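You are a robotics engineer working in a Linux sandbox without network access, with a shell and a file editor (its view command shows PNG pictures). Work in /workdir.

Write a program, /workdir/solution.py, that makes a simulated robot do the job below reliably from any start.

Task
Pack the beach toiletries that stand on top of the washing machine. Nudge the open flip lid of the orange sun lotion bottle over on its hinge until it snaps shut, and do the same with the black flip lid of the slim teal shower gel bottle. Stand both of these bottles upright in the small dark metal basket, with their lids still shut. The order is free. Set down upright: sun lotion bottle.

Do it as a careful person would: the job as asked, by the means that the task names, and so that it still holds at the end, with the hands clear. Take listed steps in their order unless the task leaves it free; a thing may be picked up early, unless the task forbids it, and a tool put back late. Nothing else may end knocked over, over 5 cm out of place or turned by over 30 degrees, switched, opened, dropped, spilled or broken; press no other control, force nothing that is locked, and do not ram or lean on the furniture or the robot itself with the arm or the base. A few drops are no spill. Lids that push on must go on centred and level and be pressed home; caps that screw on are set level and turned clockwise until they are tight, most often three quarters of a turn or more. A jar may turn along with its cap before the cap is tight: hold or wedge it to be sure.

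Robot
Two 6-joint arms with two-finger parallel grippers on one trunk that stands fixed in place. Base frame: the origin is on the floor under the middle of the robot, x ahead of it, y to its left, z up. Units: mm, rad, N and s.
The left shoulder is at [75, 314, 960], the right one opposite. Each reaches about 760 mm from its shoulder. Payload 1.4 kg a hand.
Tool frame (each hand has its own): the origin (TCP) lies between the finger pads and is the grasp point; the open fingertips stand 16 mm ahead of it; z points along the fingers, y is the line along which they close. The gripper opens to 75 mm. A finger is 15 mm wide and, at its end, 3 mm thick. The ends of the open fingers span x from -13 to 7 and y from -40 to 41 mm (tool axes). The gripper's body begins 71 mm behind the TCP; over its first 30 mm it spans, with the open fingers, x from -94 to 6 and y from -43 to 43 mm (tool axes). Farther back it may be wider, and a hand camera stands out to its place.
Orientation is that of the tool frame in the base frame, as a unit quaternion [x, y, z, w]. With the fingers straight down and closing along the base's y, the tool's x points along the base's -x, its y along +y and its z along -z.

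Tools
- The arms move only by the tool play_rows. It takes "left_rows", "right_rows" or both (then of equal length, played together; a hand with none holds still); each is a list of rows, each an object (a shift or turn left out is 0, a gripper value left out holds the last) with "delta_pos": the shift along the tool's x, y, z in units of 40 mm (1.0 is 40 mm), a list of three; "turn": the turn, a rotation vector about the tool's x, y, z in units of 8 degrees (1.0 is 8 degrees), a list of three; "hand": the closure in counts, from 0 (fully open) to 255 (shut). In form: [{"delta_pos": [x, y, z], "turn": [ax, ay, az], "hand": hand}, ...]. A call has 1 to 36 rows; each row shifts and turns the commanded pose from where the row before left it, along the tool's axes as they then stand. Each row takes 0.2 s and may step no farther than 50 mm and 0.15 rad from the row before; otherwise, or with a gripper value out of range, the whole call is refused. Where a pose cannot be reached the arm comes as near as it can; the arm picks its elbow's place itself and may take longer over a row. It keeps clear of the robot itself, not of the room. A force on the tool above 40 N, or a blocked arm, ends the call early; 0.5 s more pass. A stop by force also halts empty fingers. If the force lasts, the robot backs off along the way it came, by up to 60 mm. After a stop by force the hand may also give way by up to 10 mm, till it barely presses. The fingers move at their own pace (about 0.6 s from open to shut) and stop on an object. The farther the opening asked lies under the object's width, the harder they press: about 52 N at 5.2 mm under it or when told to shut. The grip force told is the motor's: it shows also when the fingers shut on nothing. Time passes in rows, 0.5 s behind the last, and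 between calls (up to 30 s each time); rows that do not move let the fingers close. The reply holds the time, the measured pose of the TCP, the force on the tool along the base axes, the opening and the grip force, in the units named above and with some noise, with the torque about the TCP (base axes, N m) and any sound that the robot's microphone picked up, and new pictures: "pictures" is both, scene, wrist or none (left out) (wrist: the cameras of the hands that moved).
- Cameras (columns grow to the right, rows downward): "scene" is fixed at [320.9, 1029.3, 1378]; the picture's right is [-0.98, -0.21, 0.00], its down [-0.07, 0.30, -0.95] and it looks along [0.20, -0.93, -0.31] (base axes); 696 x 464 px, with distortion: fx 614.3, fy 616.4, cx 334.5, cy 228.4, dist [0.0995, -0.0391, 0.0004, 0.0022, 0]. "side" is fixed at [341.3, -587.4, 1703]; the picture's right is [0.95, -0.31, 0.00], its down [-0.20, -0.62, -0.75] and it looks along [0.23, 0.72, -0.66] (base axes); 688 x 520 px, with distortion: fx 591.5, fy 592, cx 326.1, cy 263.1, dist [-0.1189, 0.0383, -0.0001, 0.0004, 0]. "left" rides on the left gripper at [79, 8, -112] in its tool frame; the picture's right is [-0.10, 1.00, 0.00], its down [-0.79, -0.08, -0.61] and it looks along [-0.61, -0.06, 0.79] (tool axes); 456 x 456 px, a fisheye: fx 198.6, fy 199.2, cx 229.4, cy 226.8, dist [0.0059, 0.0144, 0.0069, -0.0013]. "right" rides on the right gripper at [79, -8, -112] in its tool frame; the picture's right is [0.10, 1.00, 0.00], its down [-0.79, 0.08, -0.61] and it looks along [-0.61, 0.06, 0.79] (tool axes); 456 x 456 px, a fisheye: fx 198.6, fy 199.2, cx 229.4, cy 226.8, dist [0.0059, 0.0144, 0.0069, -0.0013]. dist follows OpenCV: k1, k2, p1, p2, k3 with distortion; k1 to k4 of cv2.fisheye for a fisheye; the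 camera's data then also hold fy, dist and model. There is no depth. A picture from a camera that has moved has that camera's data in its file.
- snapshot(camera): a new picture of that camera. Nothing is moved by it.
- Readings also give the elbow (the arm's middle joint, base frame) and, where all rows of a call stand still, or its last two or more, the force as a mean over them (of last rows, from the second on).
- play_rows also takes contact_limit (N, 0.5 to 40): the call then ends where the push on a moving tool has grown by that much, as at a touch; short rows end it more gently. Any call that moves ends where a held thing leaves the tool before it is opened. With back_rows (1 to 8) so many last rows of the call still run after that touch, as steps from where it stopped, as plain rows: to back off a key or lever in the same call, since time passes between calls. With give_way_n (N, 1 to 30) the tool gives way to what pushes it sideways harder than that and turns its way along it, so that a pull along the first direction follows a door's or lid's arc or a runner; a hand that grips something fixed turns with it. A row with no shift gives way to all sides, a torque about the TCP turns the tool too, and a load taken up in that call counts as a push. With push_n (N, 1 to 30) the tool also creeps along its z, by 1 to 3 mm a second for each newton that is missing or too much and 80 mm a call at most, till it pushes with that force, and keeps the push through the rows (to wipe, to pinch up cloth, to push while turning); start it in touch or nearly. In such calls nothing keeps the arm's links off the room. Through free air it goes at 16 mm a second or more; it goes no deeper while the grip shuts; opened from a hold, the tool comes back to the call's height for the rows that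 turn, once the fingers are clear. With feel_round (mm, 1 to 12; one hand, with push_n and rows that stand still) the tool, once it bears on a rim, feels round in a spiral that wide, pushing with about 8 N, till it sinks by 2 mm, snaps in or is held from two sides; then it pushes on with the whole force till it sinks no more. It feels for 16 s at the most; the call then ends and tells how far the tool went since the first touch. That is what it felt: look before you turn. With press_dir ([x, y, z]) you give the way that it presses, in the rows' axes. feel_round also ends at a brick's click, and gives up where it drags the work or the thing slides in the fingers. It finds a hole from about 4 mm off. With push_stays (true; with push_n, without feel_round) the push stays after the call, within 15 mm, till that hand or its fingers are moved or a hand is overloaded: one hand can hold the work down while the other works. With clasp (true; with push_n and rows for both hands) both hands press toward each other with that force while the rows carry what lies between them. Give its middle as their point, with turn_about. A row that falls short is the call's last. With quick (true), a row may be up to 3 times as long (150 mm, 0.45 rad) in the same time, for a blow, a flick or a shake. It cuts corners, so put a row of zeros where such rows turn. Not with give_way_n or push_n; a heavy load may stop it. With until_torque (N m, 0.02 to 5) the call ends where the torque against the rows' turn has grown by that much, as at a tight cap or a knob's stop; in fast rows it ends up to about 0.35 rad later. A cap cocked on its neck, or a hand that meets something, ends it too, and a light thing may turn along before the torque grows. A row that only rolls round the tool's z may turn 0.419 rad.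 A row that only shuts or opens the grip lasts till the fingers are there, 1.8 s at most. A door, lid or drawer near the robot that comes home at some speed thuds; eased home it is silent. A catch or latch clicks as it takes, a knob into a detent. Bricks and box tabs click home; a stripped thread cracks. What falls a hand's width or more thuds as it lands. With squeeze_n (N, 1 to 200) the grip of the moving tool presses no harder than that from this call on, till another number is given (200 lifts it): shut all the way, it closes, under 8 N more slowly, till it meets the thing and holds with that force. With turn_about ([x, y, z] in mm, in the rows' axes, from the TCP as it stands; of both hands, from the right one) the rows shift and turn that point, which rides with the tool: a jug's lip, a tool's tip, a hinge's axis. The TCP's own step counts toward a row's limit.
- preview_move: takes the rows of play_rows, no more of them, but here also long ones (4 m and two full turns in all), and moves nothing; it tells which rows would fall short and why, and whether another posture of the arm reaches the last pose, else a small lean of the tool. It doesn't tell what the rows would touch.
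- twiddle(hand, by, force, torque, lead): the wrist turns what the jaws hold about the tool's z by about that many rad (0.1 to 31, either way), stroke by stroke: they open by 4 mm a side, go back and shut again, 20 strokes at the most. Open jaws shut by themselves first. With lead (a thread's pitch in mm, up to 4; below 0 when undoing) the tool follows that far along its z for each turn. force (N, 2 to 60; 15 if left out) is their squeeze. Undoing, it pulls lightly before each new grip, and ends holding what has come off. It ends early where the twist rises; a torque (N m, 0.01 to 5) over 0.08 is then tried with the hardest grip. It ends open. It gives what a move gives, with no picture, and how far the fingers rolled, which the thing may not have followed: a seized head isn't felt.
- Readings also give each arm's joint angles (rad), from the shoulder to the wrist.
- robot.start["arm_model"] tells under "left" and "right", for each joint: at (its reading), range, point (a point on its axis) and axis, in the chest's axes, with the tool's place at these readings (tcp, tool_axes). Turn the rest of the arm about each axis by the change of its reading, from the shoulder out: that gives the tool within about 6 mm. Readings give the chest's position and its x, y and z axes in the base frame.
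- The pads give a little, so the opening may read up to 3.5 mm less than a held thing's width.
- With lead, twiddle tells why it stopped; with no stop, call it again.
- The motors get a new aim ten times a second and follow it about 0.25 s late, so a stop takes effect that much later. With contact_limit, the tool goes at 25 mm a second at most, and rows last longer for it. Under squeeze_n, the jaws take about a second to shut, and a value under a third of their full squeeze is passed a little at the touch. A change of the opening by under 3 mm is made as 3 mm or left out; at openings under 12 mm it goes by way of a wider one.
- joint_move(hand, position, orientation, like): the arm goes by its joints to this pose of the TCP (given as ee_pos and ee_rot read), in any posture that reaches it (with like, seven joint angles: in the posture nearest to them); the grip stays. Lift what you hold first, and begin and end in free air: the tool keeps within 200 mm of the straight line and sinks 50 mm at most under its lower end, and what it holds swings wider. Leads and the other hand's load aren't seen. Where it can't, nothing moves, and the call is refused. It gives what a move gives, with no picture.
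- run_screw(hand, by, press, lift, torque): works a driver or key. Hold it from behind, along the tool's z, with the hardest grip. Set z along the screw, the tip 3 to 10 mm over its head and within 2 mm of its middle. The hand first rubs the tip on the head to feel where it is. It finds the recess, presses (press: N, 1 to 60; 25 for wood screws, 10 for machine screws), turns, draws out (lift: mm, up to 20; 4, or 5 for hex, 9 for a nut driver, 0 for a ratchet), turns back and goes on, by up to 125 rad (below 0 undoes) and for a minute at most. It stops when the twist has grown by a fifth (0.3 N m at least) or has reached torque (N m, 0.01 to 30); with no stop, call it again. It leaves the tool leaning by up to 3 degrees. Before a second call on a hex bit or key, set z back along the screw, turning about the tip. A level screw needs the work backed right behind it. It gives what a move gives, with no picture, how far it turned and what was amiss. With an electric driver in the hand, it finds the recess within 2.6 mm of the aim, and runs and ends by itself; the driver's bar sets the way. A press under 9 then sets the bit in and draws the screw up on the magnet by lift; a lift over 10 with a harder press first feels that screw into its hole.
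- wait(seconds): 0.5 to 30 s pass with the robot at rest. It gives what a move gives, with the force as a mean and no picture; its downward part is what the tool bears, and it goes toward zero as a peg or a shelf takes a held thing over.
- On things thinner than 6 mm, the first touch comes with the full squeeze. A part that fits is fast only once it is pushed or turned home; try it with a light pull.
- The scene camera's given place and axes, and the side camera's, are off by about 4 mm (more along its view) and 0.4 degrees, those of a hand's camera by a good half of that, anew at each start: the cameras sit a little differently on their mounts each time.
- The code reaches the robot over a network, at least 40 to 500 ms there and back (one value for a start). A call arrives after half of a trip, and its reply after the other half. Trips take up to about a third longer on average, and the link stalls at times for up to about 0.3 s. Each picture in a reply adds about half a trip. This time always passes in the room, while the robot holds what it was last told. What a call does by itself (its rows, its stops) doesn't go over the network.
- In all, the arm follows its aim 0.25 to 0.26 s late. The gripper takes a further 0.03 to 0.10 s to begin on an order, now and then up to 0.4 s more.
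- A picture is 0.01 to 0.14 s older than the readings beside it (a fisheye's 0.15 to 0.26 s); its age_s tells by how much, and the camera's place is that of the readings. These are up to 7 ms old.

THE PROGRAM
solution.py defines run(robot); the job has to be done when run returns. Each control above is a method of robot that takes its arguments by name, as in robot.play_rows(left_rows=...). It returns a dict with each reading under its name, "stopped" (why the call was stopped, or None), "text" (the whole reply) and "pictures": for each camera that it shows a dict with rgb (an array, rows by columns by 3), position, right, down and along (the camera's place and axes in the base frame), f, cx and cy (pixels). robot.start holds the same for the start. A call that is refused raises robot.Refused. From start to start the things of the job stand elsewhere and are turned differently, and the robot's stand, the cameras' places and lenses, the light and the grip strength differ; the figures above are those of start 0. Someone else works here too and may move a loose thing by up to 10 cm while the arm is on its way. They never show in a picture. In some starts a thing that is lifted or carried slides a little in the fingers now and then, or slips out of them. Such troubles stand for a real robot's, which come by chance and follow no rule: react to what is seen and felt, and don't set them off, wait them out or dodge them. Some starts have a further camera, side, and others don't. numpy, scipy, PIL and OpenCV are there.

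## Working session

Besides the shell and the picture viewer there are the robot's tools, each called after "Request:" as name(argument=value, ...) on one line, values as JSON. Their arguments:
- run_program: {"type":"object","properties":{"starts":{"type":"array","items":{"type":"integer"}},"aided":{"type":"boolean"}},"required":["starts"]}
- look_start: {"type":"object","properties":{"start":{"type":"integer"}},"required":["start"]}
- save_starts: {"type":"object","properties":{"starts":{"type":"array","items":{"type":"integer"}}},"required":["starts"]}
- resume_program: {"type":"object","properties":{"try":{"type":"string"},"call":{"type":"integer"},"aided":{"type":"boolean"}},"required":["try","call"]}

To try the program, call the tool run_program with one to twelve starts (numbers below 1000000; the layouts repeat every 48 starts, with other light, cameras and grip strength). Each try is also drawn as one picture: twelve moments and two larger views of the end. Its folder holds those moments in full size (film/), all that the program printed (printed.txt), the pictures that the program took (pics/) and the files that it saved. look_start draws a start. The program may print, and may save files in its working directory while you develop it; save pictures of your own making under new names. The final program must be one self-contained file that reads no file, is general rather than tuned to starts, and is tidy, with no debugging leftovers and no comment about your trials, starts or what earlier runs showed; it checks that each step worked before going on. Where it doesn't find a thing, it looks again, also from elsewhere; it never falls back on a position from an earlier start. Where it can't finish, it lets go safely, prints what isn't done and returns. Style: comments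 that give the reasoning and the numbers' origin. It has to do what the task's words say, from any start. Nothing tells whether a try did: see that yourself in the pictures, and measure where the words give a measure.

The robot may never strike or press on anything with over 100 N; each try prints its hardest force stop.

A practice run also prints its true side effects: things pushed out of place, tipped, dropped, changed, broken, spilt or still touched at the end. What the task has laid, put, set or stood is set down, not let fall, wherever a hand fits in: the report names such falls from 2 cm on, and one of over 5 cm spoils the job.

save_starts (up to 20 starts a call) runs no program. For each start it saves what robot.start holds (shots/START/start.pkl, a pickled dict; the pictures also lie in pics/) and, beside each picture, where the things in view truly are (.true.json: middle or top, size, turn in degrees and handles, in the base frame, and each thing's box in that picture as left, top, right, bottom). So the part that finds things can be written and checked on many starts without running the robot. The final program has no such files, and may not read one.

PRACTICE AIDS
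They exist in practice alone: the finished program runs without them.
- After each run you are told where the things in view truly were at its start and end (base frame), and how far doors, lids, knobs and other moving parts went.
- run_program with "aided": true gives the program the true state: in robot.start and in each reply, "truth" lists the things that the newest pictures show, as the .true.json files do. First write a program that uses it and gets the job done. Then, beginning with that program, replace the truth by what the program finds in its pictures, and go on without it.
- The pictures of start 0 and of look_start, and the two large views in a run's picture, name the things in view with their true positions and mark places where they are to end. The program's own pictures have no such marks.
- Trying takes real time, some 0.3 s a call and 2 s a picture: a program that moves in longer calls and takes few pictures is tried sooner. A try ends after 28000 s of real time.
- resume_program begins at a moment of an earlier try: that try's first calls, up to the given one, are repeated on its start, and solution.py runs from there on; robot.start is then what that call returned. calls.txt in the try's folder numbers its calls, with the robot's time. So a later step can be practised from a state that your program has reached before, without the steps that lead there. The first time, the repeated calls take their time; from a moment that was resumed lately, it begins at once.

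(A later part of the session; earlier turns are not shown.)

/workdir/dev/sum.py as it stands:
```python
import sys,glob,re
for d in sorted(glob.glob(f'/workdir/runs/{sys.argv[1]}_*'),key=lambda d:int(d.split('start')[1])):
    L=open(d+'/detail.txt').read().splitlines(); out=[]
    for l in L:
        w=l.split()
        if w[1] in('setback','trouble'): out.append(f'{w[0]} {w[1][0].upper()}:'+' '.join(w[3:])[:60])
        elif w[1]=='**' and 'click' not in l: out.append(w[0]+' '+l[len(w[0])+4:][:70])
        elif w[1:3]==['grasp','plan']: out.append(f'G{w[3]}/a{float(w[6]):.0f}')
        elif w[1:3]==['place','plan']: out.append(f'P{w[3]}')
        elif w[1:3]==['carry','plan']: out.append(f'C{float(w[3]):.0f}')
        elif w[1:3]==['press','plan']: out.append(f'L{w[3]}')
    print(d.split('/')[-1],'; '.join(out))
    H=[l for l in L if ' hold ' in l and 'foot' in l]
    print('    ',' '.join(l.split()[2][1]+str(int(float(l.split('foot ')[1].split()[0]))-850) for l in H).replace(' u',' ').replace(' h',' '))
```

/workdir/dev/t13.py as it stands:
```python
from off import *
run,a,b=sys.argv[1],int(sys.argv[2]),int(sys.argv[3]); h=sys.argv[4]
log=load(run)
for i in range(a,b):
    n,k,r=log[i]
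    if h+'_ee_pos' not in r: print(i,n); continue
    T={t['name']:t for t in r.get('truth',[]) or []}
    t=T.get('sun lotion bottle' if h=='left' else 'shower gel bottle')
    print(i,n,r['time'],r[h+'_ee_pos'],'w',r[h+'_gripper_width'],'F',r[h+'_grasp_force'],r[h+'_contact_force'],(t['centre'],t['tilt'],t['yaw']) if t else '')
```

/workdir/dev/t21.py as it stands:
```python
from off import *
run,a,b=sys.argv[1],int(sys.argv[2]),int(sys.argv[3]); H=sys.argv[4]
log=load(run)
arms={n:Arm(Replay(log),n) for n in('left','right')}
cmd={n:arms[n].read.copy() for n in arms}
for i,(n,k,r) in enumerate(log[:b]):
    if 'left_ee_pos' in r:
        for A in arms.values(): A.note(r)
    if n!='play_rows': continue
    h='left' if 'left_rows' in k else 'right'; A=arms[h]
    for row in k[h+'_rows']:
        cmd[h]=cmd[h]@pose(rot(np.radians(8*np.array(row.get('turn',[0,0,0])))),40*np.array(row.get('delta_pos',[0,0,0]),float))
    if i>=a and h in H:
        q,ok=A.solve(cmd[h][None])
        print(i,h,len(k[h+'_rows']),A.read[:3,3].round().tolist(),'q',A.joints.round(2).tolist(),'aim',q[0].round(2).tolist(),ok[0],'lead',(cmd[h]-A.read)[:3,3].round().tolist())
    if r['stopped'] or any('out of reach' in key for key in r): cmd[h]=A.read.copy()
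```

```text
truly, at the start (base frame, mm): orange sun lotion bottle flip lid middle [551.0, 210.0, 1016.0], turned to 80.0 degrees (shut 0.0, open 150.0); teal shower gel bottle flip lid middle [537.0, -170.0, 1036.0], turned to 80.0 degrees (shut 0.0, open 150.0); sun lotion bottle middle [564.0, 203.0, 926.0], turned 62.0 degrees; top basket top [618.0, -11.0, 854.0], turned 12.0 degrees; shower gel bottle middle [530.0, -183.0, 936.0], turned -29.0 degrees; washing machine start button middle [494.0, -225.0, 760.0], slid to -0.0 (shut 0.0, open 2.0); tumble dryer water tank middle [548.0, -412.0, 768.0], slid to 0.0 (shut 0.0, open 200.0); washing machine soap drawer middle [577.0, 216.0, 770.0], slid to 0.0 (shut 0.0, open 200.0); washing machine power button middle [494.0, -120.0, 760.0], slid to -0.0 (shut 0.0, open 2.0); washing machine program dial middle [486.0, 35.0, 776.0], turned to 0.0 degrees (shut 0.0, open 315.0); tumble dryer program dial middle [466.0, -595.0, 776.0], turned to 0.0 degrees (shut 0.0, open 315.0); wire basket middle [618.0, -11.0, 902.0], turned 12.0 degrees; laundry liquid bottle middle [780.0, 200.0, 950.0], turned -90.0 degrees; laundry liquid bottle cap middle [780.0, 200.0, 1043.0], turned -90.0 degrees; t-shirt middle [767.0, -554.0, 880.0], its own corners [[713.0, -399.0, 858.0], [829.0, -392.0, 855.0], [685.0, -499.0, 856.0], [851.0, -496.0, 861.0]], 26% lying open
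truly, at the end (base frame, mm): orange sun lotion bottle flip lid middle [634.0, 32.0, 1010.0], turned to -0.0 degrees (shut 0.0, open 150.0); teal shower gel bottle flip lid middle [635.0, -70.0, 1030.0], turned to -0.0 degrees (shut 0.0, open 150.0); sun lotion bottle middle [635.0, 32.0, 930.0], turned -27.0 degrees; top basket top [618.0, -11.0, 854.0], turned 12.0 degrees; shower gel bottle middle [635.0, -70.0, 940.0], turned 28.0 degrees; washing machine start button middle [494.0, -225.0, 760.0], slid to -0.0 (shut 0.0, open 2.0); laundry liquid bottle cap middle [780.0, 200.0, 1043.0], turned -90.0 degrees; washing machine soap drawer middle [577.0, 216.0, 770.0], slid to 0.0 (shut 0.0, open 200.0); washing machine power button middle [494.0, -120.0, 760.0], slid to -0.0 (shut 0.0, open 2.0); tumble dryer water tank middle [548.0, -412.0, 768.0], slid to 0.0 (shut 0.0, open 200.0); wire basket middle [618.0, -11.0, 902.0], turned 12.0 degrees; washing machine program dial middle [486.0, 35.0, 776.0], turned to 0.0 degrees (shut 0.0, open 315.0); laundry liquid bottle middle [780.0, 200.0, 950.0], turned -90.0 degrees; fabric conditioner bottle cap middle [780.0, 60.0, 1043.0], turned -90.0 degrees
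truly, parts that move: orange sun lotion bottle flip lid turns from 0 (shut) to 150 (open) degrees: 80 at the start, -0 to 80 on the way, -0 at the end; teal shower gel bottle flip lid turns from 0 (shut) to 150 (open) degrees: 80 at the start, -0 to 80.4 on the way, -0 at the end; washing machine start button slides from 0 (shut) to 2 (open) mm: -0 at the start, -0 to -0 on the way, -0 at the end; tumble dryer water tank slides from 0 (shut) to 200 (open) mm: 0 at the start, 0 to 0 on the way, 0 at the end; washing machine soap drawer slides from 0 (shut) to 200 (open) mm: 0 at the start, 0 to 0 on the way, 0 at the end; washing machine power button slides from 0 (shut) to 2 (open) mm: -0 at the start, -0 to -0 on the way, -0 at the end; washing machine program dial turns from 0 (shut) to 315 (open) degrees: 0 at the start, 0 to 0 on the way, 0 at the end; tumble dryer program dial turns from 0 (shut) to 315 (open) degrees: 0 at the start, 0 to 0 on the way, 0 at the end
Done: both bottles stand shut in the basket.

start 28: the program ran to its end; ended at 361 s after 341 calls; force stops 0; side effects: none; picture: runs/028_start28/film.png
truly, at the start (base frame, mm): orange sun lotion bottle flip lid middle [584.0, 269.0, 1016.0], turned to 80.0 degrees (shut 0.0, open 150.0); teal shower gel bottle flip lid middle [683.0, -174.0, 1036.0], turned to 80.0 degrees (shut 0.0, open 150.0); sun lotion bottle middle [570.0, 273.0, 926.0], turned -107.0 degrees; top basket top [618.0, -50.0, 854.0], turned -93.0 degrees; shower gel bottle middle [687.0, -188.0, 936.0], turned 17.0 degrees; washing machine start button middle [494.0, -225.0, 760.0], slid to -0.0 (shut 0.0, open 2.0); tumble dryer water tank middle [548.0, -412.0, 768.0], slid to 0.0 (shut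 0.0, open 200.0); washing machine soap drawer middle [577.0, 216.0, 770.0], slid to 0.0 (shut 0.0, open 200.0); washing machine power button middle [494.0, -120.0, 760.0], slid to -0.0 (shut 0.0, open 2.0); washing machine program dial middle [486.0, 35.0, 776.0], turned to 0.0 degrees (shut 0.0, open 315.0); tumble dryer program dial middle [466.0, -595.0, 776.0], turned to 0.0 degrees (shut 0.0, open 315.0); wire basket middle [618.0, -50.0, 902.0], turned -93.0 degrees; laundry liquid bottle middle [780.0, 200.0, 950.0], turned -90.0 degrees; laundry liquid bottle cap middle [780.0, 200.0, 1043.0], turned -90.0 degrees; t-shirt middle [767.0, -554.0, 880.0], its own corners [[713.0, -399.0, 858.0], [829.0, -392.0, 855.0], [685.0, -499.0, 856.0], [851.0, -496.0, 861.0]], 26% lying open
truly, at the end (base frame, mm): orange sun lotion bottle flip lid middle [655.0, -17.0, 1010.0], turned to -0.0 degrees (shut 0.0, open 150.0); teal shower gel bottle flip lid middle [649.0, -88.0, 1030.0], turned to -0.0 degrees (shut 0.0, open 150.0); sun lotion bottle middle [655.0, -17.0, 930.0], turned 153.0 degrees; top basket top [618.0, -50.0, 854.0], turned -93.0 degrees; shower gel bottle middle [649.0, -87.0, 940.0], turned 16.0 degrees; washing machine start button middle [494.0, -225.0, 760.0], slid to -0.0 (shut 0.0, open 2.0); washing machine power button middle [494.0, -120.0, 760.0], slid to -0.0 (shut 0.0, open 2.0); wire basket middle [618.0, -50.0, 902.0], turned -93.0 degrees; laundry liquid bottle cap middle [780.0, 200.0, 1043.0], turned -90.0 degrees; tumble dryer water tank middle [548.0, -412.0, 768.0], slid to 0.0 (shut 0.0, open 200.0); washing machine soap drawer middle [577.0, 216.0, 770.0], slid to 0.0 (shut 0.0, open 200.0); washing machine program dial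 middle [486.0, 35.0, 776.0], turned to 0.0 degrees (shut 0.0, open 315.0); laundry liquid bottle middle [780.0, 200.0, 950.0], turned -90.0 degrees; fabric conditioner bottle cap middle [780.0, 60.0, 1043.0], turned -90.0 degrees
truly, parts that move: orange sun lotion bottle flip lid turns from 0 (shut) to 150 (open) degrees: 80 at the start, -0 to 80 on the way, -0 at the end; teal shower gel bottle flip lid turns from 0 (shut) to 150 (open) degrees: 80 at the start, -0 to 80 on the way, -0 at the end; washing machine start button slides from 0 (shut) to 2 (open) mm: -0 at the start, -0 to -0 on the way, -0 at the end; tumble dryer water tank slides from 0 (shut) to 200 (open) mm: 0 at the start, 0 to 0 on the way, 0 at the end; washing machine soap drawer slides from 0 (shut) to 200 (open) mm: 0 at the start, 0 to 0 on the way, 0 at the end; washing machine power button slides from 0 (shut) to 2 (open) mm: -0 at the start, -0 to -0 on the way, -0 at the end; washing machine program dial turns from 0 (shut) to 315 (open) degrees: 0 at the start, 0 to 0 on the way, 0 at the end; tumble dryer program dial turns from 0 (shut) to 315 (open) degrees: 0 at the start, 0 to 0 on the way, 0 at the end
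Done: both bottles stand shut in the basket.

start 29: the program ran to its end; ended at 343 s after 313 calls; force stops 0; side effects: none; picture: runs/028_start29/film.png
truly, at the start (base frame, mm): orange sun lotion bottle flip lid middle [539.0, 243.0, 1016.0], turned to 80.0 degrees (shut 0.0, open 150.0); teal shower gel bottle flip lid middle [679.0, -181.0, 1036.0], turned to 80.0 degrees (shut 0.0, open 150.0); sun lotion bottle middle [526.0, 236.0, 926.0], turned -61.0 degrees; top basket top [597.0, 19.0, 854.0], turned 126.0 degrees; shower gel bottle middle [665.0, -184.0, 936.0], turned -80.0 degrees; washing machine start button middle [494.0, -225.0, 760.0], slid to -0.0 (shut 0.0, open 2.0); tumble dryer water tank middle [548.0, -412.0, 768.0], slid to 0.0 (shut 0.0, open 200.0); washing machine soap drawer middle [577.0, 216.0, 770.0], slid to 0.0 (shut 0.0, open 200.0); washing machine power button middle [494.0, -120.0, 760.0], slid to -0.0 (shut 0.0, open 2.0); washing machine program dial middle [486.0, 35.0, 776.0], turned to 0.0 degrees (shut 0.0, open 315.0); tumble dryer program dial middle [466.0, -595.0, 776.0], turned to 0.0 degrees (shut 0.0, open 315.0); wire basket middle [597.0, 19.0, 902.0], turned 126.0 degrees; laundry liquid bottle middle [780.0, 200.0, 950.0], turned -90.0 degrees; laundry liquid bottle cap middle [780.0, 200.0, 1043.0], turned -90.0 degrees; t-shirt middle [767.0, -554.0, 880.0], its own corners [[713.0, -399.0, 858.0], [829.0, -392.0, 855.0], [685.0, -499.0, 856.0], [851.0, -496.0, 861.0]], 26% lying open
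truly, at the end (base frame, mm): orange sun lotion bottle flip lid middle [636.0, 72.0, 1010.0], turned to -0.0 degrees (shut 0.0, open 150.0); teal shower gel bottle flip lid middle [583.0, -32.0, 1030.0], turned to -0.0 degrees (shut 0.0, open 150.0); sun lotion bottle middle [636.0, 72.0, 930.0], turned -27.0 degrees; top basket top [597.0, 19.0, 854.0], turned 126.0 degrees; shower gel bottle middle [583.0, -32.0, 940.0], turned 31.0 degrees; washing machine start button middle [494.0, -225.0, 760.0], slid to -0.0 (shut 0.0, open 2.0); laundry liquid bottle cap middle [780.0, 200.0, 1043.0], turned -90.0 degrees; washing machine soap drawer middle [577.0, 216.0, 770.0], slid to 0.0 (shut 0.0, open 200.0); washing machine power button middle [494.0, -120.0, 760.0], slid to -0.0 (shut 0.0, open 2.0); wire basket middle [597.0, 19.0, 902.0], turned 126.0 degrees; tumble dryer water tank middle [548.0, -412.0, 768.0], slid to 0.0 (shut 0.0, open 200.0); washing machine program dial middle [486.0, 35.0, 776.0], turned to 0.0 degrees (shut 0.0, open 315.0); laundry liquid bottle middle [780.0, 200.0, 950.0], turned -90.0 degrees; fabric conditioner bottle cap middle [780.0, 60.0, 1043.0], turned -90.0 degrees
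truly, parts that move: orange sun lotion bottle flip lid turns from 0 (shut) to 150 (open) degrees: 80 at the start, -0 to 80 on the way, -0 at the end; teal shower gel bottle flip lid turns from 0 (shut) to 150 (open) degrees: 80 at the start, -0 to 80 on the way, -0 at the end; washing machine start button slides from 0 (shut) to 2 (open) mm: -0 at the start, -0 to -0 on the way, -0 at the end; tumble dryer water tank slides from 0 (shut) to 200 (open) mm: 0 at the start, 0 to 0 on the way, 0 at the end; washing machine soap drawer slides from 0 (shut) to 200 (open) mm: 0 at the start, 0 to 0 on the way, 0 at the end; washing machine power button slides from 0 (shut) to 2 (open) mm: -0 at the start, -0 to -0 on the way, -0 at the end; washing machine program dial turns from 0 (shut) to 315 (open) degrees: 0 at the start, 0 to 0 on the way, 0 at the end; tumble dryer program dial turns from 0 (shut) to 315 (open) degrees: 0 at the start, 0 to 0 on the way, 0 at the end
Done: both bottles stand shut in the basket.

start 30: the program ran to its end; ended at 343 s after 303 calls; force stops 0; side effects: none; picture: runs/028_start30/film.png
truly, at the start (base frame, mm): orange sun lotion bottle flip lid middle [574.0, 243.0, 1016.0], turned to 80.0 degrees (shut 0.0, open 150.0); teal shower gel bottle flip lid middle [683.0, -223.0, 1036.0], turned to 80.0 degrees (shut 0.0, open 150.0); sun lotion bottle middle [560.0, 241.0, 926.0], turned -84.0 degrees; top basket top [599.0, -61.0, 854.0], turned -15.0 degrees; shower gel bottle middle [680.0, -237.0, 936.0], turned -13.0 degrees; washing machine start button middle [494.0, -275.0, 760.0], slid to -0.0 (shut 0.0, open 2.0); washing machine power button middle [494.0, -170.0, 760.0], slid to -0.0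 (shut 0.0, open 2.0); tumble dryer water tank middle [548.0, -462.0, 768.0], slid to 0.0 (shut 0.0, open 200.0); washing machine soap drawer middle [577.0, 166.0, 770.0], slid to 0.0 (shut 0.0, open 200.0); wire basket middle [599.0, -61.0, 902.0], turned -15.0 degrees; washing machine program dial middle [486.0, -15.0, 776.0], turned to 0.0 degrees (shut 0.0, open 315.0); tumble dryer program dial middle [466.0, -645.0, 776.0], turned to 0.0 degrees (shut 0.0, open 315.0); laundry liquid bottle middle [780.0, 150.0, 950.0], turned -90.0 degrees; laundry liquid bottle cap middle [780.0, 150.0, 1043.0], turned -90.0 degrees
truly, at the end (base frame, mm): orange sun lotion bottle flip lid middle [610.0, -33.0, 1010.0], turned to -0.0 degrees (shut 0.0, open 150.0); teal shower gel bottle flip lid middle [621.0, -123.0, 1030.0], turned to -0.0 degrees (shut 0.0, open 150.0); sun lotion bottle middle [610.0, -33.0, 930.0], turned -57.0 degrees; top basket top [599.0, -61.0, 854.0], turned -15.0 degrees; shower gel bottle middle [621.0, -123.0, 940.0], turned -5.0 degrees; washing machine start button middle [494.0, -275.0, 760.0], slid to -0.0 (shut 0.0, open 2.0); wire basket middle [599.0, -61.0, 902.0], turned -15.0 degrees; washing machine power button middle [494.0, -170.0, 760.0], slid to -0.0 (shut 0.0, open 2.0); laundry liquid bottle cap middle [780.0, 150.0, 1043.0], turned -90.0 degrees; washing machine soap drawer middle [577.0, 166.0, 770.0], slid to 0.0 (shut 0.0, open 200.0); washing machine program dial middle [486.0, -15.0, 776.0], turned to 0.0 degrees (shut 0.0, open 315.0); laundry liquid bottle middle [780.0, 150.0, 950.0], turned -90.0 degrees; tumble dryer water tank middle [548.0, -462.0, 768.0], slid to 0.0 (shut 0.0, open 200.0)
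truly, parts that move: orange sun lotion bottle flip lid turns from 0 (shut) to 150 (open) degrees: 80 at the start, -0 to 80 on the way, -0 at the end; teal shower gel bottle flip lid turns from 0 (shut) to 150 (open) degrees: 80 at the start, -0 to 80 on the way, -0 at the end; washing machine start button slides from 0 (shut) to 2 (open) mm: -0 at the start, -0 to -0 on the way, -0 at the end; washing machine power button slides from 0 (shut) to 2 (open) mm: -0 at the start, -0 to -0 on the way, -0 at the end; tumble dryer water tank slides from 0 (shut) to 200 (open) mm: 0 at the start, 0 to 0 on the way, 0 at the end; washing machine soap drawer slides from 0 (shut) to 200 (open) mm: 0 at the start, 0 to 0 on the way, 0 at the end; washing machine program dial turns from 0 (shut) to 315 (open) degrees: 0 at the start, 0 to 0 on the way, 0 at the end; tumble dryer program dial turns from 0 (shut) to 315 (open) degrees: 0 at the start, 0 to 0 on the way, 0 at the end
Done: both bottles stand shut in the basket.

start 31: the program ran to its end; ended at 447 s after 390 calls; force stops 0; side effects: none; picture: runs/028_start31/film.png
truly, at the start (base frame, mm): orange sun lotion bottle flip lid middle [716.0, 217.0, 1016.0], turned to 80.0 degrees (shut 0.0, open 150.0); teal shower gel bottle flip lid middle [716.0, -181.0, 1036.0], turned to 80.0 degrees (shut 0.0, open 150.0); sun lotion bottle middle [730.0, 220.0, 926.0], turned 102.0 degrees; top basket top [645.0, 45.0, 854.0], turned -160.0 degrees; shower gel bottle middle [704.0, -173.0, 936.0], turned -124.0 degrees; washing machine start button middle [544.0, -225.0, 760.0], slid to -0.0 (shut 0.0, open 2.0); tumble dryer water tank middle [598.0, -412.0, 768.0], slid to 0.0 (shut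 0.0, open 200.0); washing machine power button middle [544.0, -120.0, 760.0], slid to -0.0 (shut 0.0, open 2.0); washing machine soap drawer middle [627.0, 216.0, 770.0], slid to 0.0 (shut 0.0, open 200.0); washing machine program dial middle [536.0, 35.0, 776.0], turned to 0.0 degrees (shut 0.0, open 315.0); tumble dryer program dial middle [516.0, -595.0, 776.0], turned to 0.0 degrees (shut 0.0, open 315.0); wire basket middle [645.0, 45.0, 902.0], turned -160.0 degrees; laundry liquid bottle middle [830.0, 200.0, 950.0], turned -90.0 degrees
truly, at the end (base frame, mm): orange sun lotion bottle flip lid middle [603.0, 92.0, 1010.0], turned to -0.0 degrees (shut 0.0, open 150.0); teal shower gel bottle flip lid middle [657.0, 8.0, 1030.0], turned to -0.0 degrees (shut 0.0, open 150.0); sun lotion bottle middle [603.0, 92.0, 930.0], turned 43.0 degrees; top basket top [645.0, 45.0, 854.0], turned -160.0 degrees; shower gel bottle middle [657.0, 7.0, 940.0], turned -149.0 degrees; washing machine start button middle [544.0, -225.0, 760.0], slid to -0.0 (shut 0.0, open 2.0); washing machine power button middle [544.0, -120.0, 760.0], slid to -0.0 (shut 0.0, open 2.0); wire basket middle [645.0, 45.0, 902.0], turned -160.0 degrees; washing machine soap drawer middle [627.0, 216.0, 770.0], slid to 0.0 (shut 0.0, open 200.0); tumble dryer water tank middle [598.0, -412.0, 768.0], slid to 0.0 (shut 0.0, open 200.0)
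truly, parts that move: orange sun lotion bottle flip lid turns from 0 (shut) to 150 (open) degrees: 80 at the start, -0 to 80 on the way, -0 at the end; teal shower gel bottle flip lid turns from 0 (shut) to 150 (open) degrees: 80 at the start, -0 to 80.6 on the way, -0 at the end; washing machine start button slides from 0 (shut) to 2 (open) mm: -0 at the start, -0 to -0 on the way, -0 at the end; tumble dryer water tank slides from 0 (shut) to 200 (open) mm: 0 at the start, 0 to 0 on the way, 0 at the end; washing machine power button slides from 0 (shut) to 2 (open) mm: -0 at the start, -0 to -0 on the way, -0 at the end; washing machine soap drawer slides from 0 (shut) to 200 (open) mm: 0 at the start, 0 to 0 on the way, 0 at the end; washing machine program dial turns from 0 (shut) to 315 (open) degrees: 0 at the start, 0 to 0 on the way, 0 at the end; tumble dryer program dial turns from 0 (shut) to 315 (open) degrees: 0 at the start, 0 to 0 on the way, 0 at the end
Setback: the left arm cannot reach that far.
Setback: the shower gel bottle has slid in the fingers.
Done: both bottles stand shut in the basket.

start 32: the program ran to its end; ended at 364 s after 339 calls; force stops 0; side effects: none; picture: runs/028_start32/film.png
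truly, at the start (base frame, mm): orange sun lotion bottle flip lid middle [661.0, 211.0, 1016.0], turned to 80.0 degrees (shut 0.0, open 150.0); teal shower gel bottle flip lid middle [652.0, -154.0, 1036.0], turned to 80.0 degrees (shut 0.0, open 150.0); sun lotion bottle middle [647.0, 214.0, 926.0], turned -102.0 degrees; top basket top [685.0, -21.0, 854.0], turned -90.0 degrees; shower gel bottle middle [653.0, -140.0, 936.0], turned 175.0 degrees; washing machine start button middle [544.0, -275.0, 760.0], slid to -0.0 (shut 0.0, open 2.0); washing machine power button middle [544.0, -170.0, 760.0], slid to -0.0 (shut 0.0, open 2.0); tumble dryer water tank middle [598.0, -462.0, 768.0], slid to 0.0 (shut 0.0, open 200.0); washing machine soap drawer middle [627.0, 166.0, 770.0], slid to 0.0 (shut 0.0, open 200.0); washing machine program dial middle [536.0, -15.0, 776.0], turned to 0.0 degrees (shut 0.0, open 315.0); tumble dryer program dial middle [516.0, -645.0, 776.0], turned to 0.0 degrees (shut 0.0, open 315.0); wire basket middle [685.0, -22.0, 902.0], turned -90.0 degrees
truly, at the end (base frame, mm): orange sun lotion bottle flip lid middle [727.0, 21.0, 1010.0], turned to -0.0 degrees (shut 0.0, open 150.0); teal shower gel bottle flip lid middle [710.0, -48.0, 1030.0], turned to -0.0 degrees (shut 0.0, open 150.0); sun lotion bottle middle [726.0, 20.0, 930.0], turned 163.0 degrees; top basket top [685.0, -23.0, 854.0], turned -91.0 degrees; shower gel bottle middle [710.0, -48.0, 940.0], turned -127.0 degrees; washing machine start button middle [544.0, -275.0, 760.0], slid to -0.0 (shut 0.0, open 2.0); washing machine power button middle [544.0, -170.0, 760.0], slid to -0.0 (shut 0.0, open 2.0); washing machine soap drawer middle [627.0, 166.0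, 770.0], slid to 0.0 (shut 0.0, open 200.0); laundry liquid bottle cap middle [830.0, 150.0, 1043.0], turned -90.0 degrees
truly, parts that move: orange sun lotion bottle flip lid turns from 0 (shut) to 150 (open) degrees: 80 at the start, -0 to 80 on the way, -0 at the end; teal shower gel bottle flip lid turns from 0 (shut) to 150 (open) degrees: 80 at the start, -0 to 80 on the way, -0 at the end; washing machine start button slides from 0 (shut) to 2 (open) mm: -0 at the start, -0 to -0 on the way, -0 at the end; washing machine power button slides from 0 (shut) to 2 (open) mm: -0 at the start, -0 to -0 on the way, -0 at the end; tumble dryer water tank slides from 0 (shut) to 200 (open) mm: 0 at the start, 0 to 0 on the way, 0 at the end; washing machine soap drawer slides from 0 (shut) to 200 (open) mm: 0 at the start, 0 to 0 on the way, 0 at the end; washing machine program dial turns from 0 (shut) to 315 (open) degrees: 0 at the start, 0 to 0 on the way, 0 at the end; tumble dryer program dial turns from 0 (shut) to 315 (open) degrees: 0 at the start, 0 to 0 on the way, 0 at the end
Done: both bottles stand shut in the basket.

start 33: the program ran to its end; ended at 388 s after 352 calls; force stops 0; side effects: none; picture: runs/028_start33/film.png
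truly, at the start (base frame, mm): orange sun lotion bottle flip lid middle [533.0, 180.0, 1016.0], turned to 80.0 degrees (shut 0.0, open 150.0); teal shower gel bottle flip lid middle [569.0, -113.0, 1036.0], turned to 80.0 degrees (shut 0.0, open 150.0); sun lotion bottle middle [542.0, 192.0, 926.0], turned 143.0 degrees; top basket top [614.0, 54.0, 854.0], turned -92.0 degrees; shower gel bottle middle [583.0, -117.0, 936.0], turned 75.0 degrees; washing machine start button middle [494.0, -225.0, 760.0], slid to -0.0 (shut 0.0, open 2.0); tumble dryer water tank middle [548.0, -412.0, 768.0], slid to 0.0 (shut 0.0, open 200.0); washing machine soap drawer middle [577.0, 216.0, 770.0], slid to 0.0 (shut 0.0, open 200.0); washing machine power button middle [494.0, -120.0, 760.0], slid to -0.0 (shut 0.0, open 2.0); washing machine program dial middle [486.0, 35.0, 776.0], turned to 0.0 degrees (shut 0.0, open 315.0); tumble dryer program dial middle [466.0, -595.0, 776.0], turned to 0.0 degrees (shut 0.0, open 315.0); wire basket middle [614.0, 54.0, 902.0], turned -92.0 degrees; laundry liquid bottle middle [780.0, 200.0, 950.0], turned -90.0 degrees; laundry liquid bottle cap middle [780.0, 200.0, 1043.0], turned -90.0 degrees; t-shirt middle [767.0, -554.0, 880.0], its own corners [[713.0, -399.0, 858.0], [829.0, -392.0, 855.0], [685.0, -499.0, 856.0], [851.0, -496.0, 861.0]], 26% lying open
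truly, at the end (base frame, mm): orange sun lotion bottle flip lid middle [654.0, 87.0, 1010.0], turned to -0.0 degrees (shut 0.0, open 150.0); teal shower gel bottle flip lid middle [635.0, 30.0, 1030.0], turned to -0.0 degrees (shut 0.0, open 150.0); sun lotion bottle middle [654.0, 87.0, 930.0], turned 155.0 degrees; top basket top [614.0, 54.0, 854.0], turned -92.0 degrees; shower gel bottle middle [635.0, 30.0, 940.0], turned 43.0 degrees; washing machine start button middle [494.0, -225.0, 760.0], slid to -0.0 (shut 0.0, open 2.0); laundry liquid bottle cap middle [780.0, 200.0, 1043.0], turned -90.0 degrees; wire basket middle [614.0, 54.0, 902.0], turned -92.0 degrees; washing machine soap drawer middle [577.0, 216.0, 770.0], slid to 0.0 (shut 0.0, open 200.0); washing machine power button middle [494.0, -120.0, 760.0], slid to -0.0 (shut 0.0, open 2.0); tumble dryer water tank middle [548.0, -412.0, 768.0], slid to 0.0 (shut 0.0, open 200.0); washing machine program dial middle [486.0, 35.0, 776.0], turned to 0.0 degrees (shut 0.0, open 315.0); laundry liquid bottle middle [780.0, 200.0, 950.0], turned -90.0 degrees; fabric conditioner bottle cap middle [780.0, 60.0, 1043.0], turned -90.0 degrees
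truly, parts that move: orange sun lotion bottle flip lid turns from 0 (shut) to 150 (open) degrees: 80 at the start, -0 to 80 on the way, -0 at the end; teal shower gel bottle flip lid turns from 0 (shut) to 150 (open) degrees: 80 at the start, -0 to 80 on the way, -0 at the end; washing machine start button slides from 0 (shut) to 2 (open) mm: -0 at the start, -0 to -0 on the way, -0 at the end; tumble dryer water tank slides from 0 (shut) to 200 (open) mm: 0 at the start, 0 to 0 on the way, 0 at the end; washing machine soap drawer slides from 0 (shut) to 200 (open) mm: 0 at the start, 0 to 0 on the way, 0 at the end; washing machine power button slides from 0 (shut) to 2 (open) mm: -0 at the start, -0 to -0 on the way, -0 at the end; washing machine program dial turns from 0 (shut) to 315 (open) degrees: 0 at the start, 0 to 0 on the way, 0 at the end; tumble dryer program dial turns from 0 (shut) to 315 (open) degrees: 0 at the start, 0 to 0 on the way, 0 at the end
Setback: the right arm was stopped in row 1 (right hand): the held thing left the tool.
Done: both bottles stand shut in the basket.

start 34: the program ran to its end; ended at 430 s after 351 calls; force stops 0; side effects: none; picture: runs/028_start34/film.png
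truly, at the start (base frame, mm): orange sun lotion bottle flip lid middle [737.0, 231.0, 1016.0], turned to 80.0 degrees (shut 0.0, open 150.0); teal shower gel bottle flip lid middle [604.0, -275.0, 1036.0], turned to 80.0 degrees (shut 0.0, open 150.0); sun lotion bottle middle [738.0, 246.0, 926.0], turned 177.0 degrees; top basket top [611.0, -83.0, 854.0], turned 84.0 degrees; shower gel bottle middle [591.0, -282.0, 936.0], turned -61.0 degrees; washing machine start button middle [494.0, -275.0, 760.0], slid to -0.0 (shut 0.0, open 2.0); washing machine power button middle [494.0, -170.0, 760.0], slid to -0.0 (shut 0.0, open 2.0); tumble dryer water tank middle [548.0, -462.0, 768.0], slid to 0.0 (shut 0.0, open 200.0); washing machine soap drawer middle [577.0, 166.0, 770.0], slid to 0.0 (shut 0.0, open 200.0); wire basket middle [611.0, -83.0, 902.0], turned 84.0 degrees; washing machine program dial middle [486.0, -15.0, 776.0], turned to 0.0 degrees (shut 0.0, open 315.0); tumble dryer program dial middle [466.0, -645.0, 776.0], turned to 0.0 degrees (shut 0.0, open 315.0); laundry liquid bottle middle [780.0, 150.0, 950.0], turned -90.0 degrees; laundry liquid bottle cap middle [780.0, 150.0, 1043.0], turned -90.0 degrees
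truly, at the end (base frame, mm): orange sun lotion bottle flip lid middle [575.0, -56.0, 1010.0], turned to -0.0 degrees (shut 0.0, open 150.0); teal shower gel bottle flip lid middle [582.0, -119.0, 1030.0], turned to -0.0 degrees (shut 0.0, open 150.0); sun lotion bottle middle [574.0, -56.0, 930.0], turned 143.0 degrees; top basket top [611.0, -83.0, 854.0], turned 84.0 degrees; shower gel bottle middle [582.0, -119.0, 940.0], turned 16.0 degrees; washing machine start button middle [494.0, -275.0, 760.0], slid to -0.0 (shut 0.0, open 2.0); wire basket middle [611.0, -83.0, 902.0], turned 84.0 degrees; washing machine power button middle [494.0, -170.0, 760.0], slid to -0.0 (shut 0.0, open 2.0); laundry liquid bottle cap middle [780.0, 150.0, 1043.0], turned -90.0 degrees; washing machine soap drawer middle [577.0, 166.0, 770.0], slid to 0.0 (shut 0.0, open 200.0); washing machine program dial middle [486.0, -15.0, 776.0], turned to 0.0 degrees (shut 0.0, open 315.0); tumble dryer water tank middle [548.0, -462.0, 768.0], slid to 0.0 (shut 0.0, open 200.0); laundry liquid bottle middle [780.0, 150.0, 950.0], turned -90.0 degrees
truly, parts that move: orange sun lotion bottle flip lid turns from 0 (shut) to 150 (open) degrees: 80 at the start, -0 to 80 on the way, -0 at the end; teal shower gel bottle flip lid turns from 0 (shut) to 150 (open) degrees: 80 at the start, -0 to 80 on the way, -0 at the end; washing machine start button slides from 0 (shut) to 2 (open) mm: -0 at the start, -0 to -0 on the way, -0 at the end; washing machine power button slides from 0 (shut) to 2 (open) mm: -0 at the start, -0 to -0 on the way, -0 at the end; tumble dryer water tank slides from 0 (shut) to 200 (open) mm: 0 at the start, 0 to 0 on the way, 0 at the end; washing machine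 soap drawer slides from 0 (shut) to 200 (open) mm: 0 at the start, 0 to 0 on the way, 0 at the end; washing machine program dial turns from 0 (shut) to 315 (open) degrees: 0 at the start, 0 to 0 on the way, 0 at the end; tumble dryer program dial turns from 0 (shut) to 315 (open) degrees: 0 at the start, 0 to 0 on the way, 0 at the end
Done: both bottles stand shut in the basket.

start 35: the program ran to its end; ended at 359 s after 310 calls; force stops 0; side effects: none; picture: runs/028_start35/film.png
truly, at the start (base frame, mm): orange sun lotion bottle flip lid middle [612.0, 325.0, 1016.0], turned to 80.0 degrees (shut 0.0, open 150.0); teal shower gel bottle flip lid middle [724.0, -130.0, 1036.0], turned to 80.0 degrees (shut 0.0, open 150.0); sun lotion bottle middle [612.0, 310.0, 926.0], turned -1.0 degrees; top basket top [607.0, 107.0, 854.0], turned 104.0 degrees; shower gel bottle middle [710.0, -131.0, 936.0], turned -86.0 degrees; washing machine start button middle [494.0, -225.0, 760.0], slid to -0.0 (shut 0.0, open 2.0); tumble dryer water tank middle [548.0, -412.0, 768.0], slid to 0.0 (shut 0.0, open 200.0); washing machine soap drawer middle [577.0, 216.0, 770.0], slid to 0.0 (shut 0.0, open 200.0); washing machine power button middle [494.0, -120.0, 760.0], slid to -0.0 (shut 0.0, open 2.0); wire basket middle [607.0, 107.0, 902.0], turned 104.0 degrees; washing machine program dial middle [486.0, 35.0, 776.0], turned to 0.0 degrees (shut 0.0, open 315.0); tumble dryer program dial middle [466.0, -595.0, 776.0], turned to 0.0 degrees (shut 0.0, open 315.0); laundry liquid bottle middle [780.0, 200.0, 950.0], turned -90.0 degrees; laundry liquid bottle cap middle [780.0, 200.0, 1043.0], turned -90.0 degrees; t-shirt middle [767.0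, -554.0, 880.0], its own corners [[713.0, -399.0, 858.0], [829.0, -392.0, 855.0], [685.0, -499.0, 856.0], [851.0, -496.0, 861.0]], 26% lying open
truly, at the end (base frame, mm): orange sun lotion bottle flip lid middle [581.0, 138.0, 1010.0], turned to -0.0 degrees (shut 0.0, open 150.0); teal shower gel bottle flip lid middle [558.0, 78.0, 1030.0], turned to -0.0 degrees (shut 0.0, open 150.0); sun lotion bottle middle [581.0, 138.0, 930.0], turned -2.0 degrees; top basket top [607.0, 107.0, 854.0], turned 104.0 degrees; shower gel bottle middle [558.0, 78.0, 940.0], turned -65.0 degrees; wire basket middle [607.0, 107.0, 902.0], turned 104.0 degrees; washing machine start button middle [494.0, -225.0, 760.0], slid to -0.0 (shut 0.0, open 2.0); laundry liquid bottle cap middle [780.0, 200.0, 1043.0], turned -90.0 degrees; washing machine soap drawer middle [577.0, 216.0, 770.0], slid to 0.0 (shut 0.0, open 200.0); washing machine power button middle [494.0, -120.0, 760.0], slid to -0.0 (shut 0.0, open 2.0); tumble dryer water tank middle [548.0, -412.0, 768.0], slid to 0.0 (shut 0.0, open 200.0); washing machine program dial middle [486.0, 35.0, 776.0], turned to 0.0 degrees (shut 0.0, open 315.0); laundry liquid bottle middle [780.0, 200.0, 950.0], turned -90.0 degrees; fabric conditioner bottle cap middle [780.0, 60.0, 1043.0], turned -90.0 degrees
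truly, parts that move: orange sun lotion bottle flip lid turns from 0 (shut) to 150 (open) degrees: 80 at the start, -0 to 80 on the way, -0 at the end; teal shower gel bottle flip lid turns from 0 (shut) to 150 (open) degrees: 80 at the start, -0 to 80 on the way, -0 at the end; washing machine start button slides from 0 (shut) to 2 (open) mm: -0 at the start, -0 to -0 on the way, -0 at the end; tumble dryer water tank slides from 0 (shut) to 200 (open) mm: 0 at the start, 0 to 0 on the way, 0 at the end; washing machine soap drawer slides from 0 (shut) to 200 (open) mm: 0 at the start, 0 to 0 on the way, 0 at the end; washing machine power button slides from 0 (shut) to 2 (open) mm: -0 at the start, -0 to -0 on the way, -0 at the end; washing machine program dial turns from 0 (shut) to 315 (open) degrees: 0 at the start, 0 to 0 on the way, 0 at the end; tumble dryer program dial turns from 0 (shut) to 315 (open) degrees: 0 at the start, 0 to 0 on the way, 0 at the end
Done: both bottles stand shut in the basket.
```

```bash
cd /workdir/dev; python3 sum.py 028; grep -n "setback\|trouble" ../runs/028_start31/detail.txt
```

```text
028_start23 L0.94; L0.99; G0.89/a50; P0.84; C14; G1.0/a54; P1.00; C41
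     u0 14 42 49 50 53 57 3 0 10 39 47 52 51 51 50 60 51 4
028_start24 L0.99; 43  {'stopped in row 5 (left hand)': 'the arm was blocked (hand on someth; L1.0; G0.96/a2; P1.00; C19; G0.86/a1; P1.00; C27
     h0 10 32 56 51 48 55 49 49 47 46 47 3 0 5 33 48 50 49 49 48 3
028_start26 L1.0; L1.0; G1.0/a0; P1.00; C20; G0.93/a0; P0.93; C32
     h0 8 34 50 50 53 49 48 47 4 0 20 42 52 51 48 3
028_start27 L0.92; L0.9; G0.85/a1; P0.83; C15; G1.0/a12; P1.00; C40
     h0 20 35 54 51 52 53 52 4 -1 19 47 53 52 59 55 53 4
028_start28 L1.0; L0.91; G1.0/a18; P0.93; C23; G0.97/a1; P1.00; C16
     u0 20 35 50 52 54 52 51 50 47 47 4 0 10 32 67 51 49 50 4
028_start29 L1.0; L0.89; G0.73/a0; P0.65; C13; G0.96/a40; P1.00; C27
     u0 11 30 51 43 41 41 40 41 4 0 2 32 50 48 46 48 57 4
028_start30 L1.0; L1.0; G0.77/a1; P0.77; C16; G1.0/a23; P1.00; C44
     h0 10 31 53 52 50 4 0 13 34 46 45 46 47 46 49 46 4
028_start31 L0.92; 43 S:the left arm cannot reach that far; L1.0; G0.85/a65; P0.83; C13; G1.0/a35; 255 T:the shower gel bottle has slid in the fingers; 281 S:the shower gel bottle has slid in the fingers; G1.0/a1; P1.00; C48
     u0 11 35 51 50 57 49 47 46 5 0 0 0 11 -1 0 9 34 64 44 48 48 46 4
028_start32 L1.0; L1.0; G0.93/a36; P0.83; C22; G0.86/a1; P0.89; C22
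     u0 0 -1 0 3 34 40 49 41 39 40 40 3 0 24 50 48 51 48 49 46 4
028_start33 L1.0; L1.0; G0.97/a2; P0.96; C20; G0.83/a46; 219  {'stopped in row 1 (right hand)': 'the held thing left the tool; the ; 219 T:the right arm was stopped in row 1 (right hand): the held th; 235 S:the right arm was stopped in row 1 (right hand): the held th; G0.94/a3; P0.95; C15
     u0 13 34 65 50 46 49 49 4 0 0 0 0 17 39 68 52 51 47 48 4
028_start34 L1.0; 42  {'stopped in row 5 (left hand)': 'the arm was blocked (hand on someth; L0.97; G0.97/a10; P0.96; C22; G0.99/a0; P0.93; C27
     h0 23 13 40 51 51 54 52 54 57 4 0 6 33 47 49 49 56 45 51 49 47 47 3
028_start35 L1.0; L0.85; G1.0/a1; P0.95; C14; G1.0/a65; P0.98; C22
     u0 20 45 57 50 49 50 50 4 0 12 35 46 50 51 51 49 49 4
19:43 setback plan the left arm cannot reach that far
91:255 trouble plan the shower gel bottle has slid in the fingers
100:281 setback plan the shower gel bottle has slid in the fingers
```

View /workdir/runs/028_start31/film.png

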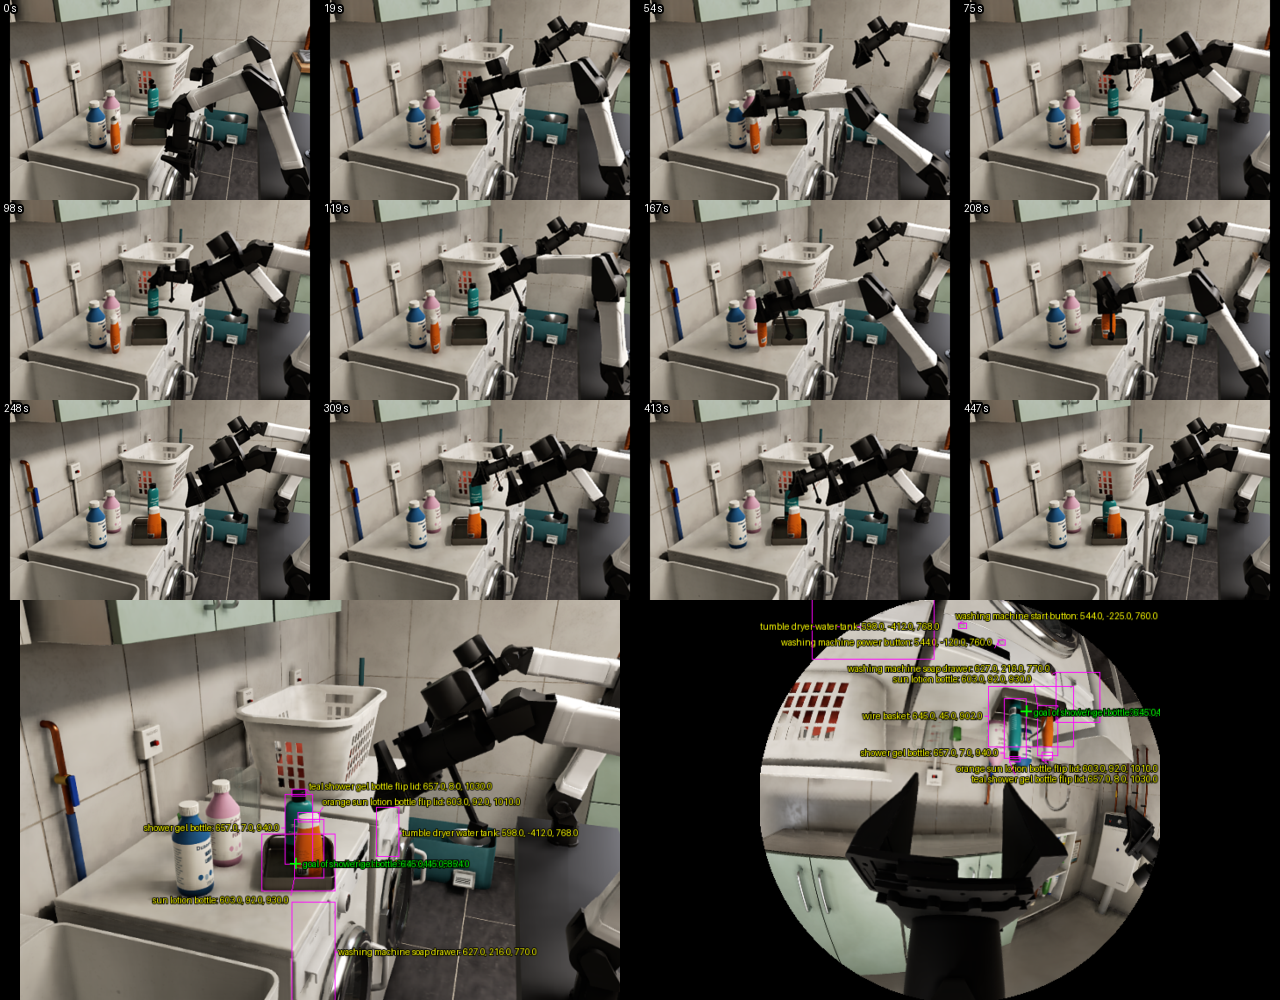

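```bash
cd /workdir/dev; python3 t21.py 028_start31 36 46 left; sed -n '/^3[6-9] \|^4[0-4] /p' ../runs/028_start24/detail.txt | cut -c1-230; python3 t21.py 028_start24 38 50 left; python3 t13.py 028_start33 215 226 right
```

```text
36 left 2 [770.0, 235.0, 1008.0] q [0.24, 1.13, 0.63, -0.02, 2.25, 0.07] aim [0.23, 1.17, 0.65, 0.03, 2.25, 0.07] True lead [-5.0, 3.0, -43.0]
37 left 1 [770.0, 235.0, 1008.0] q [0.24, 1.13, 0.64, -0.03, 2.26, 0.07] aim [0.23, 1.16, 0.66, 0.03, 2.25, 0.07] True lead [-5.0, 3.0, -43.0]
38 left 8 [770.0, 235.0, 1007.0] q [0.24, 1.13, 0.63, -0.03, 2.26, 0.07] aim [0.23, 1.16, 0.66, 0.03, 2.25, 0.07] True lead [-6.0, 3.0, -43.0]
39 left 1 [770.0, 235.0, 1008.0] q [0.24, 1.13, 0.63, -0.03, 2.26, 0.07] aim [0.23, 1.16, 0.66, 0.03, 2.25, 0.06] True lead [-6.0, 4.0, -43.0]
40 left 8 [770.0, 235.0, 1008.0] q [0.24, 1.13, 0.64, -0.04, 2.25, 0.07] aim [0.23, 1.16, 0.66, 0.03, 2.25, 0.06] True lead [-6.0, 3.0, -43.0]
41 left 1 [770.0, 235.0, 1008.0] q [0.24, 1.12, 0.65, -0.04, 2.25, 0.07] aim [0.23, 1.16, 0.66, 0.03, 2.25, 0.06] True lead [-6.0, 3.0, -43.0]
42 left 8 [772.0, 233.0, 1005.0] q [0.24, 1.15, 0.62, -0.04, 2.26, 0.06] aim [0.23, 1.16, 0.66, 0.03, 2.25, 0.06] True lead [-8.0, 5.0, -41.0]
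43 left 3 [772.0, 235.0, 1006.0] q [0.24, 1.15, 0.61, -0.02, 2.26, 0.08] aim [0.23, 1.15, 0.62, -0.01, 2.25, 0.07] True lead [-1.0, 3.0, -7.0]
44 left 19 [403.0, 259.0, 1133.0] q [0.01, -0.25, 1.66, 0.84, 1.27, -0.24] aim [-0.0, -0.26, 1.66, 0.85, 1.26, -0.25] True lead [-3.0, 1.0, 2.0]
37 press 11 [-1.2, -0.6, 2.1, 0.43, 2.03, 0.57] [-0.0, 0.04, 0.03, 0.07, 0.0, -0.0]
39 press 16 [-1.1, -1.1, 2.3, 0.05, 3.17, 0.19] [-0.0, 0.04, 0.03, 0.09, 0.01, -0.0]
41 press 21 [-0.7, 1.3, 2.3, -1.54, 4.97, 0.85] [-0.0, 0.04, 0.02, 0.1, 0.0, 0.01]
43 **  {'stopped in row 5 (left hand)': 'the arm was blocked (hand on something outside); the commanded pose is now the measured one'} stopped in row 5 (left hand): the arm was blocked (hand on something outside); the commanded po
43 press 26 [-1.6, -1.5, -2.8, -2.71, 5.42, -2.91] [-0.0, 0.06, 0.01, 0.09, -0.01, 0.02]
38 left 1 [714.0, 277.0, 1026.0] q [-0.2, 1.04, 0.85, -0.29, 0.41, 0.06] aim [-0.2, 1.08, 0.89, -0.22, 0.42, 0.06] True lead [-5.0, 0.0, -48.0]
39 left 8 [714.0, 278.0, 1026.0] q [-0.2, 1.04, 0.86, -0.3, 0.41, 0.06] aim [-0.2, 1.08, 0.89, -0.22, 0.42, 0.06] True lead [-5.0, -0.0, -48.0]
40 left 1 [714.0, 277.0, 1026.0] q [-0.2, 1.04, 0.86, -0.3, 0.41, 0.06] aim [-0.2, 1.08, 0.89, -0.2, 0.42, 0.06] True lead [-6.0, -1.0, -49.0]
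41 left 8 [713.0, 275.0, 1026.0] q [-0.2, 1.03, 0.87, -0.31, 0.41, 0.05] aim [-0.2, 1.08, 0.89, -0.2, 0.42, 0.06] True lead [-5.0, 1.0, -48.0]
42 left 1 [713.0, 276.0, 1026.0] q [-0.2, 1.03, 0.86, -0.28, 0.42, 0.05] aim [-0.2, 1.08, 0.88, -0.19, 0.42, 0.06] True lead [-6.0, 1.0, -48.0]
43 left 8 [714.0, 278.0, 1031.0] q [-0.2, 1.02, 0.87, -0.29, 0.43, 0.04] aim [-0.2, 1.08, 0.88, -0.19, 0.42, 0.06] True lead [-7.0, -1.0, -53.0]
44 left 6 [713.0, 278.0, 1025.0] q [-0.2, 1.03, 0.84, -0.24, 0.42, 0.05] aim [-0.2, 1.08, 0.87, -0.18, 0.41, 0.06] True lead [-7.0, -2.0, -47.0]
45 left 8 [712.0, 279.0, 1026.0] q [-0.2, 1.01, 0.91, -0.31, 0.43, 0.04] aim [-0.2, 1.08, 0.87, -0.18, 0.41, 0.06] True lead [-5.0, -2.0, -48.0]
46 left 1 [712.0, 279.0, 1023.0] q [-0.2, 1.03, 0.85, -0.23, 0.42, 0.06] aim [-0.2, 1.05, 0.84, -0.27, 0.41, 0.06] True lead [3.0, -1.0, -5.0]
47 left 6 [714.0, 280.0, 1045.0] q [-0.2, 1.09, 0.61, 0.02, 0.42, 0.06] aim [-0.2, 1.05, 0.66, -0.09, 0.41, 0.06] True lead [0.0, -2.0, 19.0]
48 left 13 [604.0, 351.0, 1040.0] q [-0.3, 0.49, 1.33, 0.38, 0.76, -0.35] aim [-0.3, 0.4, 1.45, 0.21, 0.76, -0.34] True lead [-4.0, -1.0, 18.0]
49 left 10 [414.0, 266.0, 1138.0] q [-0.02, -0.14, 1.51, 0.96, 1.27, -0.16] aim [0.01, -0.3, 1.72, 0.78, 1.31, -0.15] True lead [-13.0, -6.0, -4.0]
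215 play_rows 247.2 [590.2, -113.3, 974.7] w 75.0 F 0.1 [3.9, 1.0, 0.1] ([585.0, -117.0, 936.0], 0, 75.0)
216 play_rows 248.0 [590.0, -112.6, 976.0] w 75.0 F 0.1 [2.1, -0.3, -1.2] ([585.0, -117.0, 936.0], 0, 75.0)
217 wait 249.2 [590.0, -112.6, 976.0] w 75.0 F 0.0 [2.1, -0.1, -1.7] ([585.0, -117.0, 936.0], 0, 75.0)
218 snapshot
219 play_rows 251.1 [590.3, -113.6, 976.2] w 36.1 F 0.8 [2.6, 0.9, 0.3] ([581.0, -120.0, 936.0], 0, 43.0)
220 wait 252.2 [590.3, -113.3, 976.0] w 30.9 F 29.8 [-0.2, 0.4, 0.0] ([580.0, -121.0, 936.0], 0, 32.0)
221 snapshot
222 play_rows 253.4 [590.8, -114.3, 975.9] w 30.9 F 30.0 [-1.7, -0.1, -0.1] ([580.0, -121.0, 936.0], 0, 32.0)
223 wait 254.5 [590.8, -114.4, 975.9] w 30.9 F 29.9 [-1.6, 0.3, 0.5] ([580.0, -121.0, 936.0], 0, 32.0)
224 snapshot
225 play_rows 255.9 [591.0, -113.9, 975.7] w 30.9 F 29.4 [1.0, 1.0, 2.0] ([580.0, -121.0, 936.0], 0, 32.0)
```

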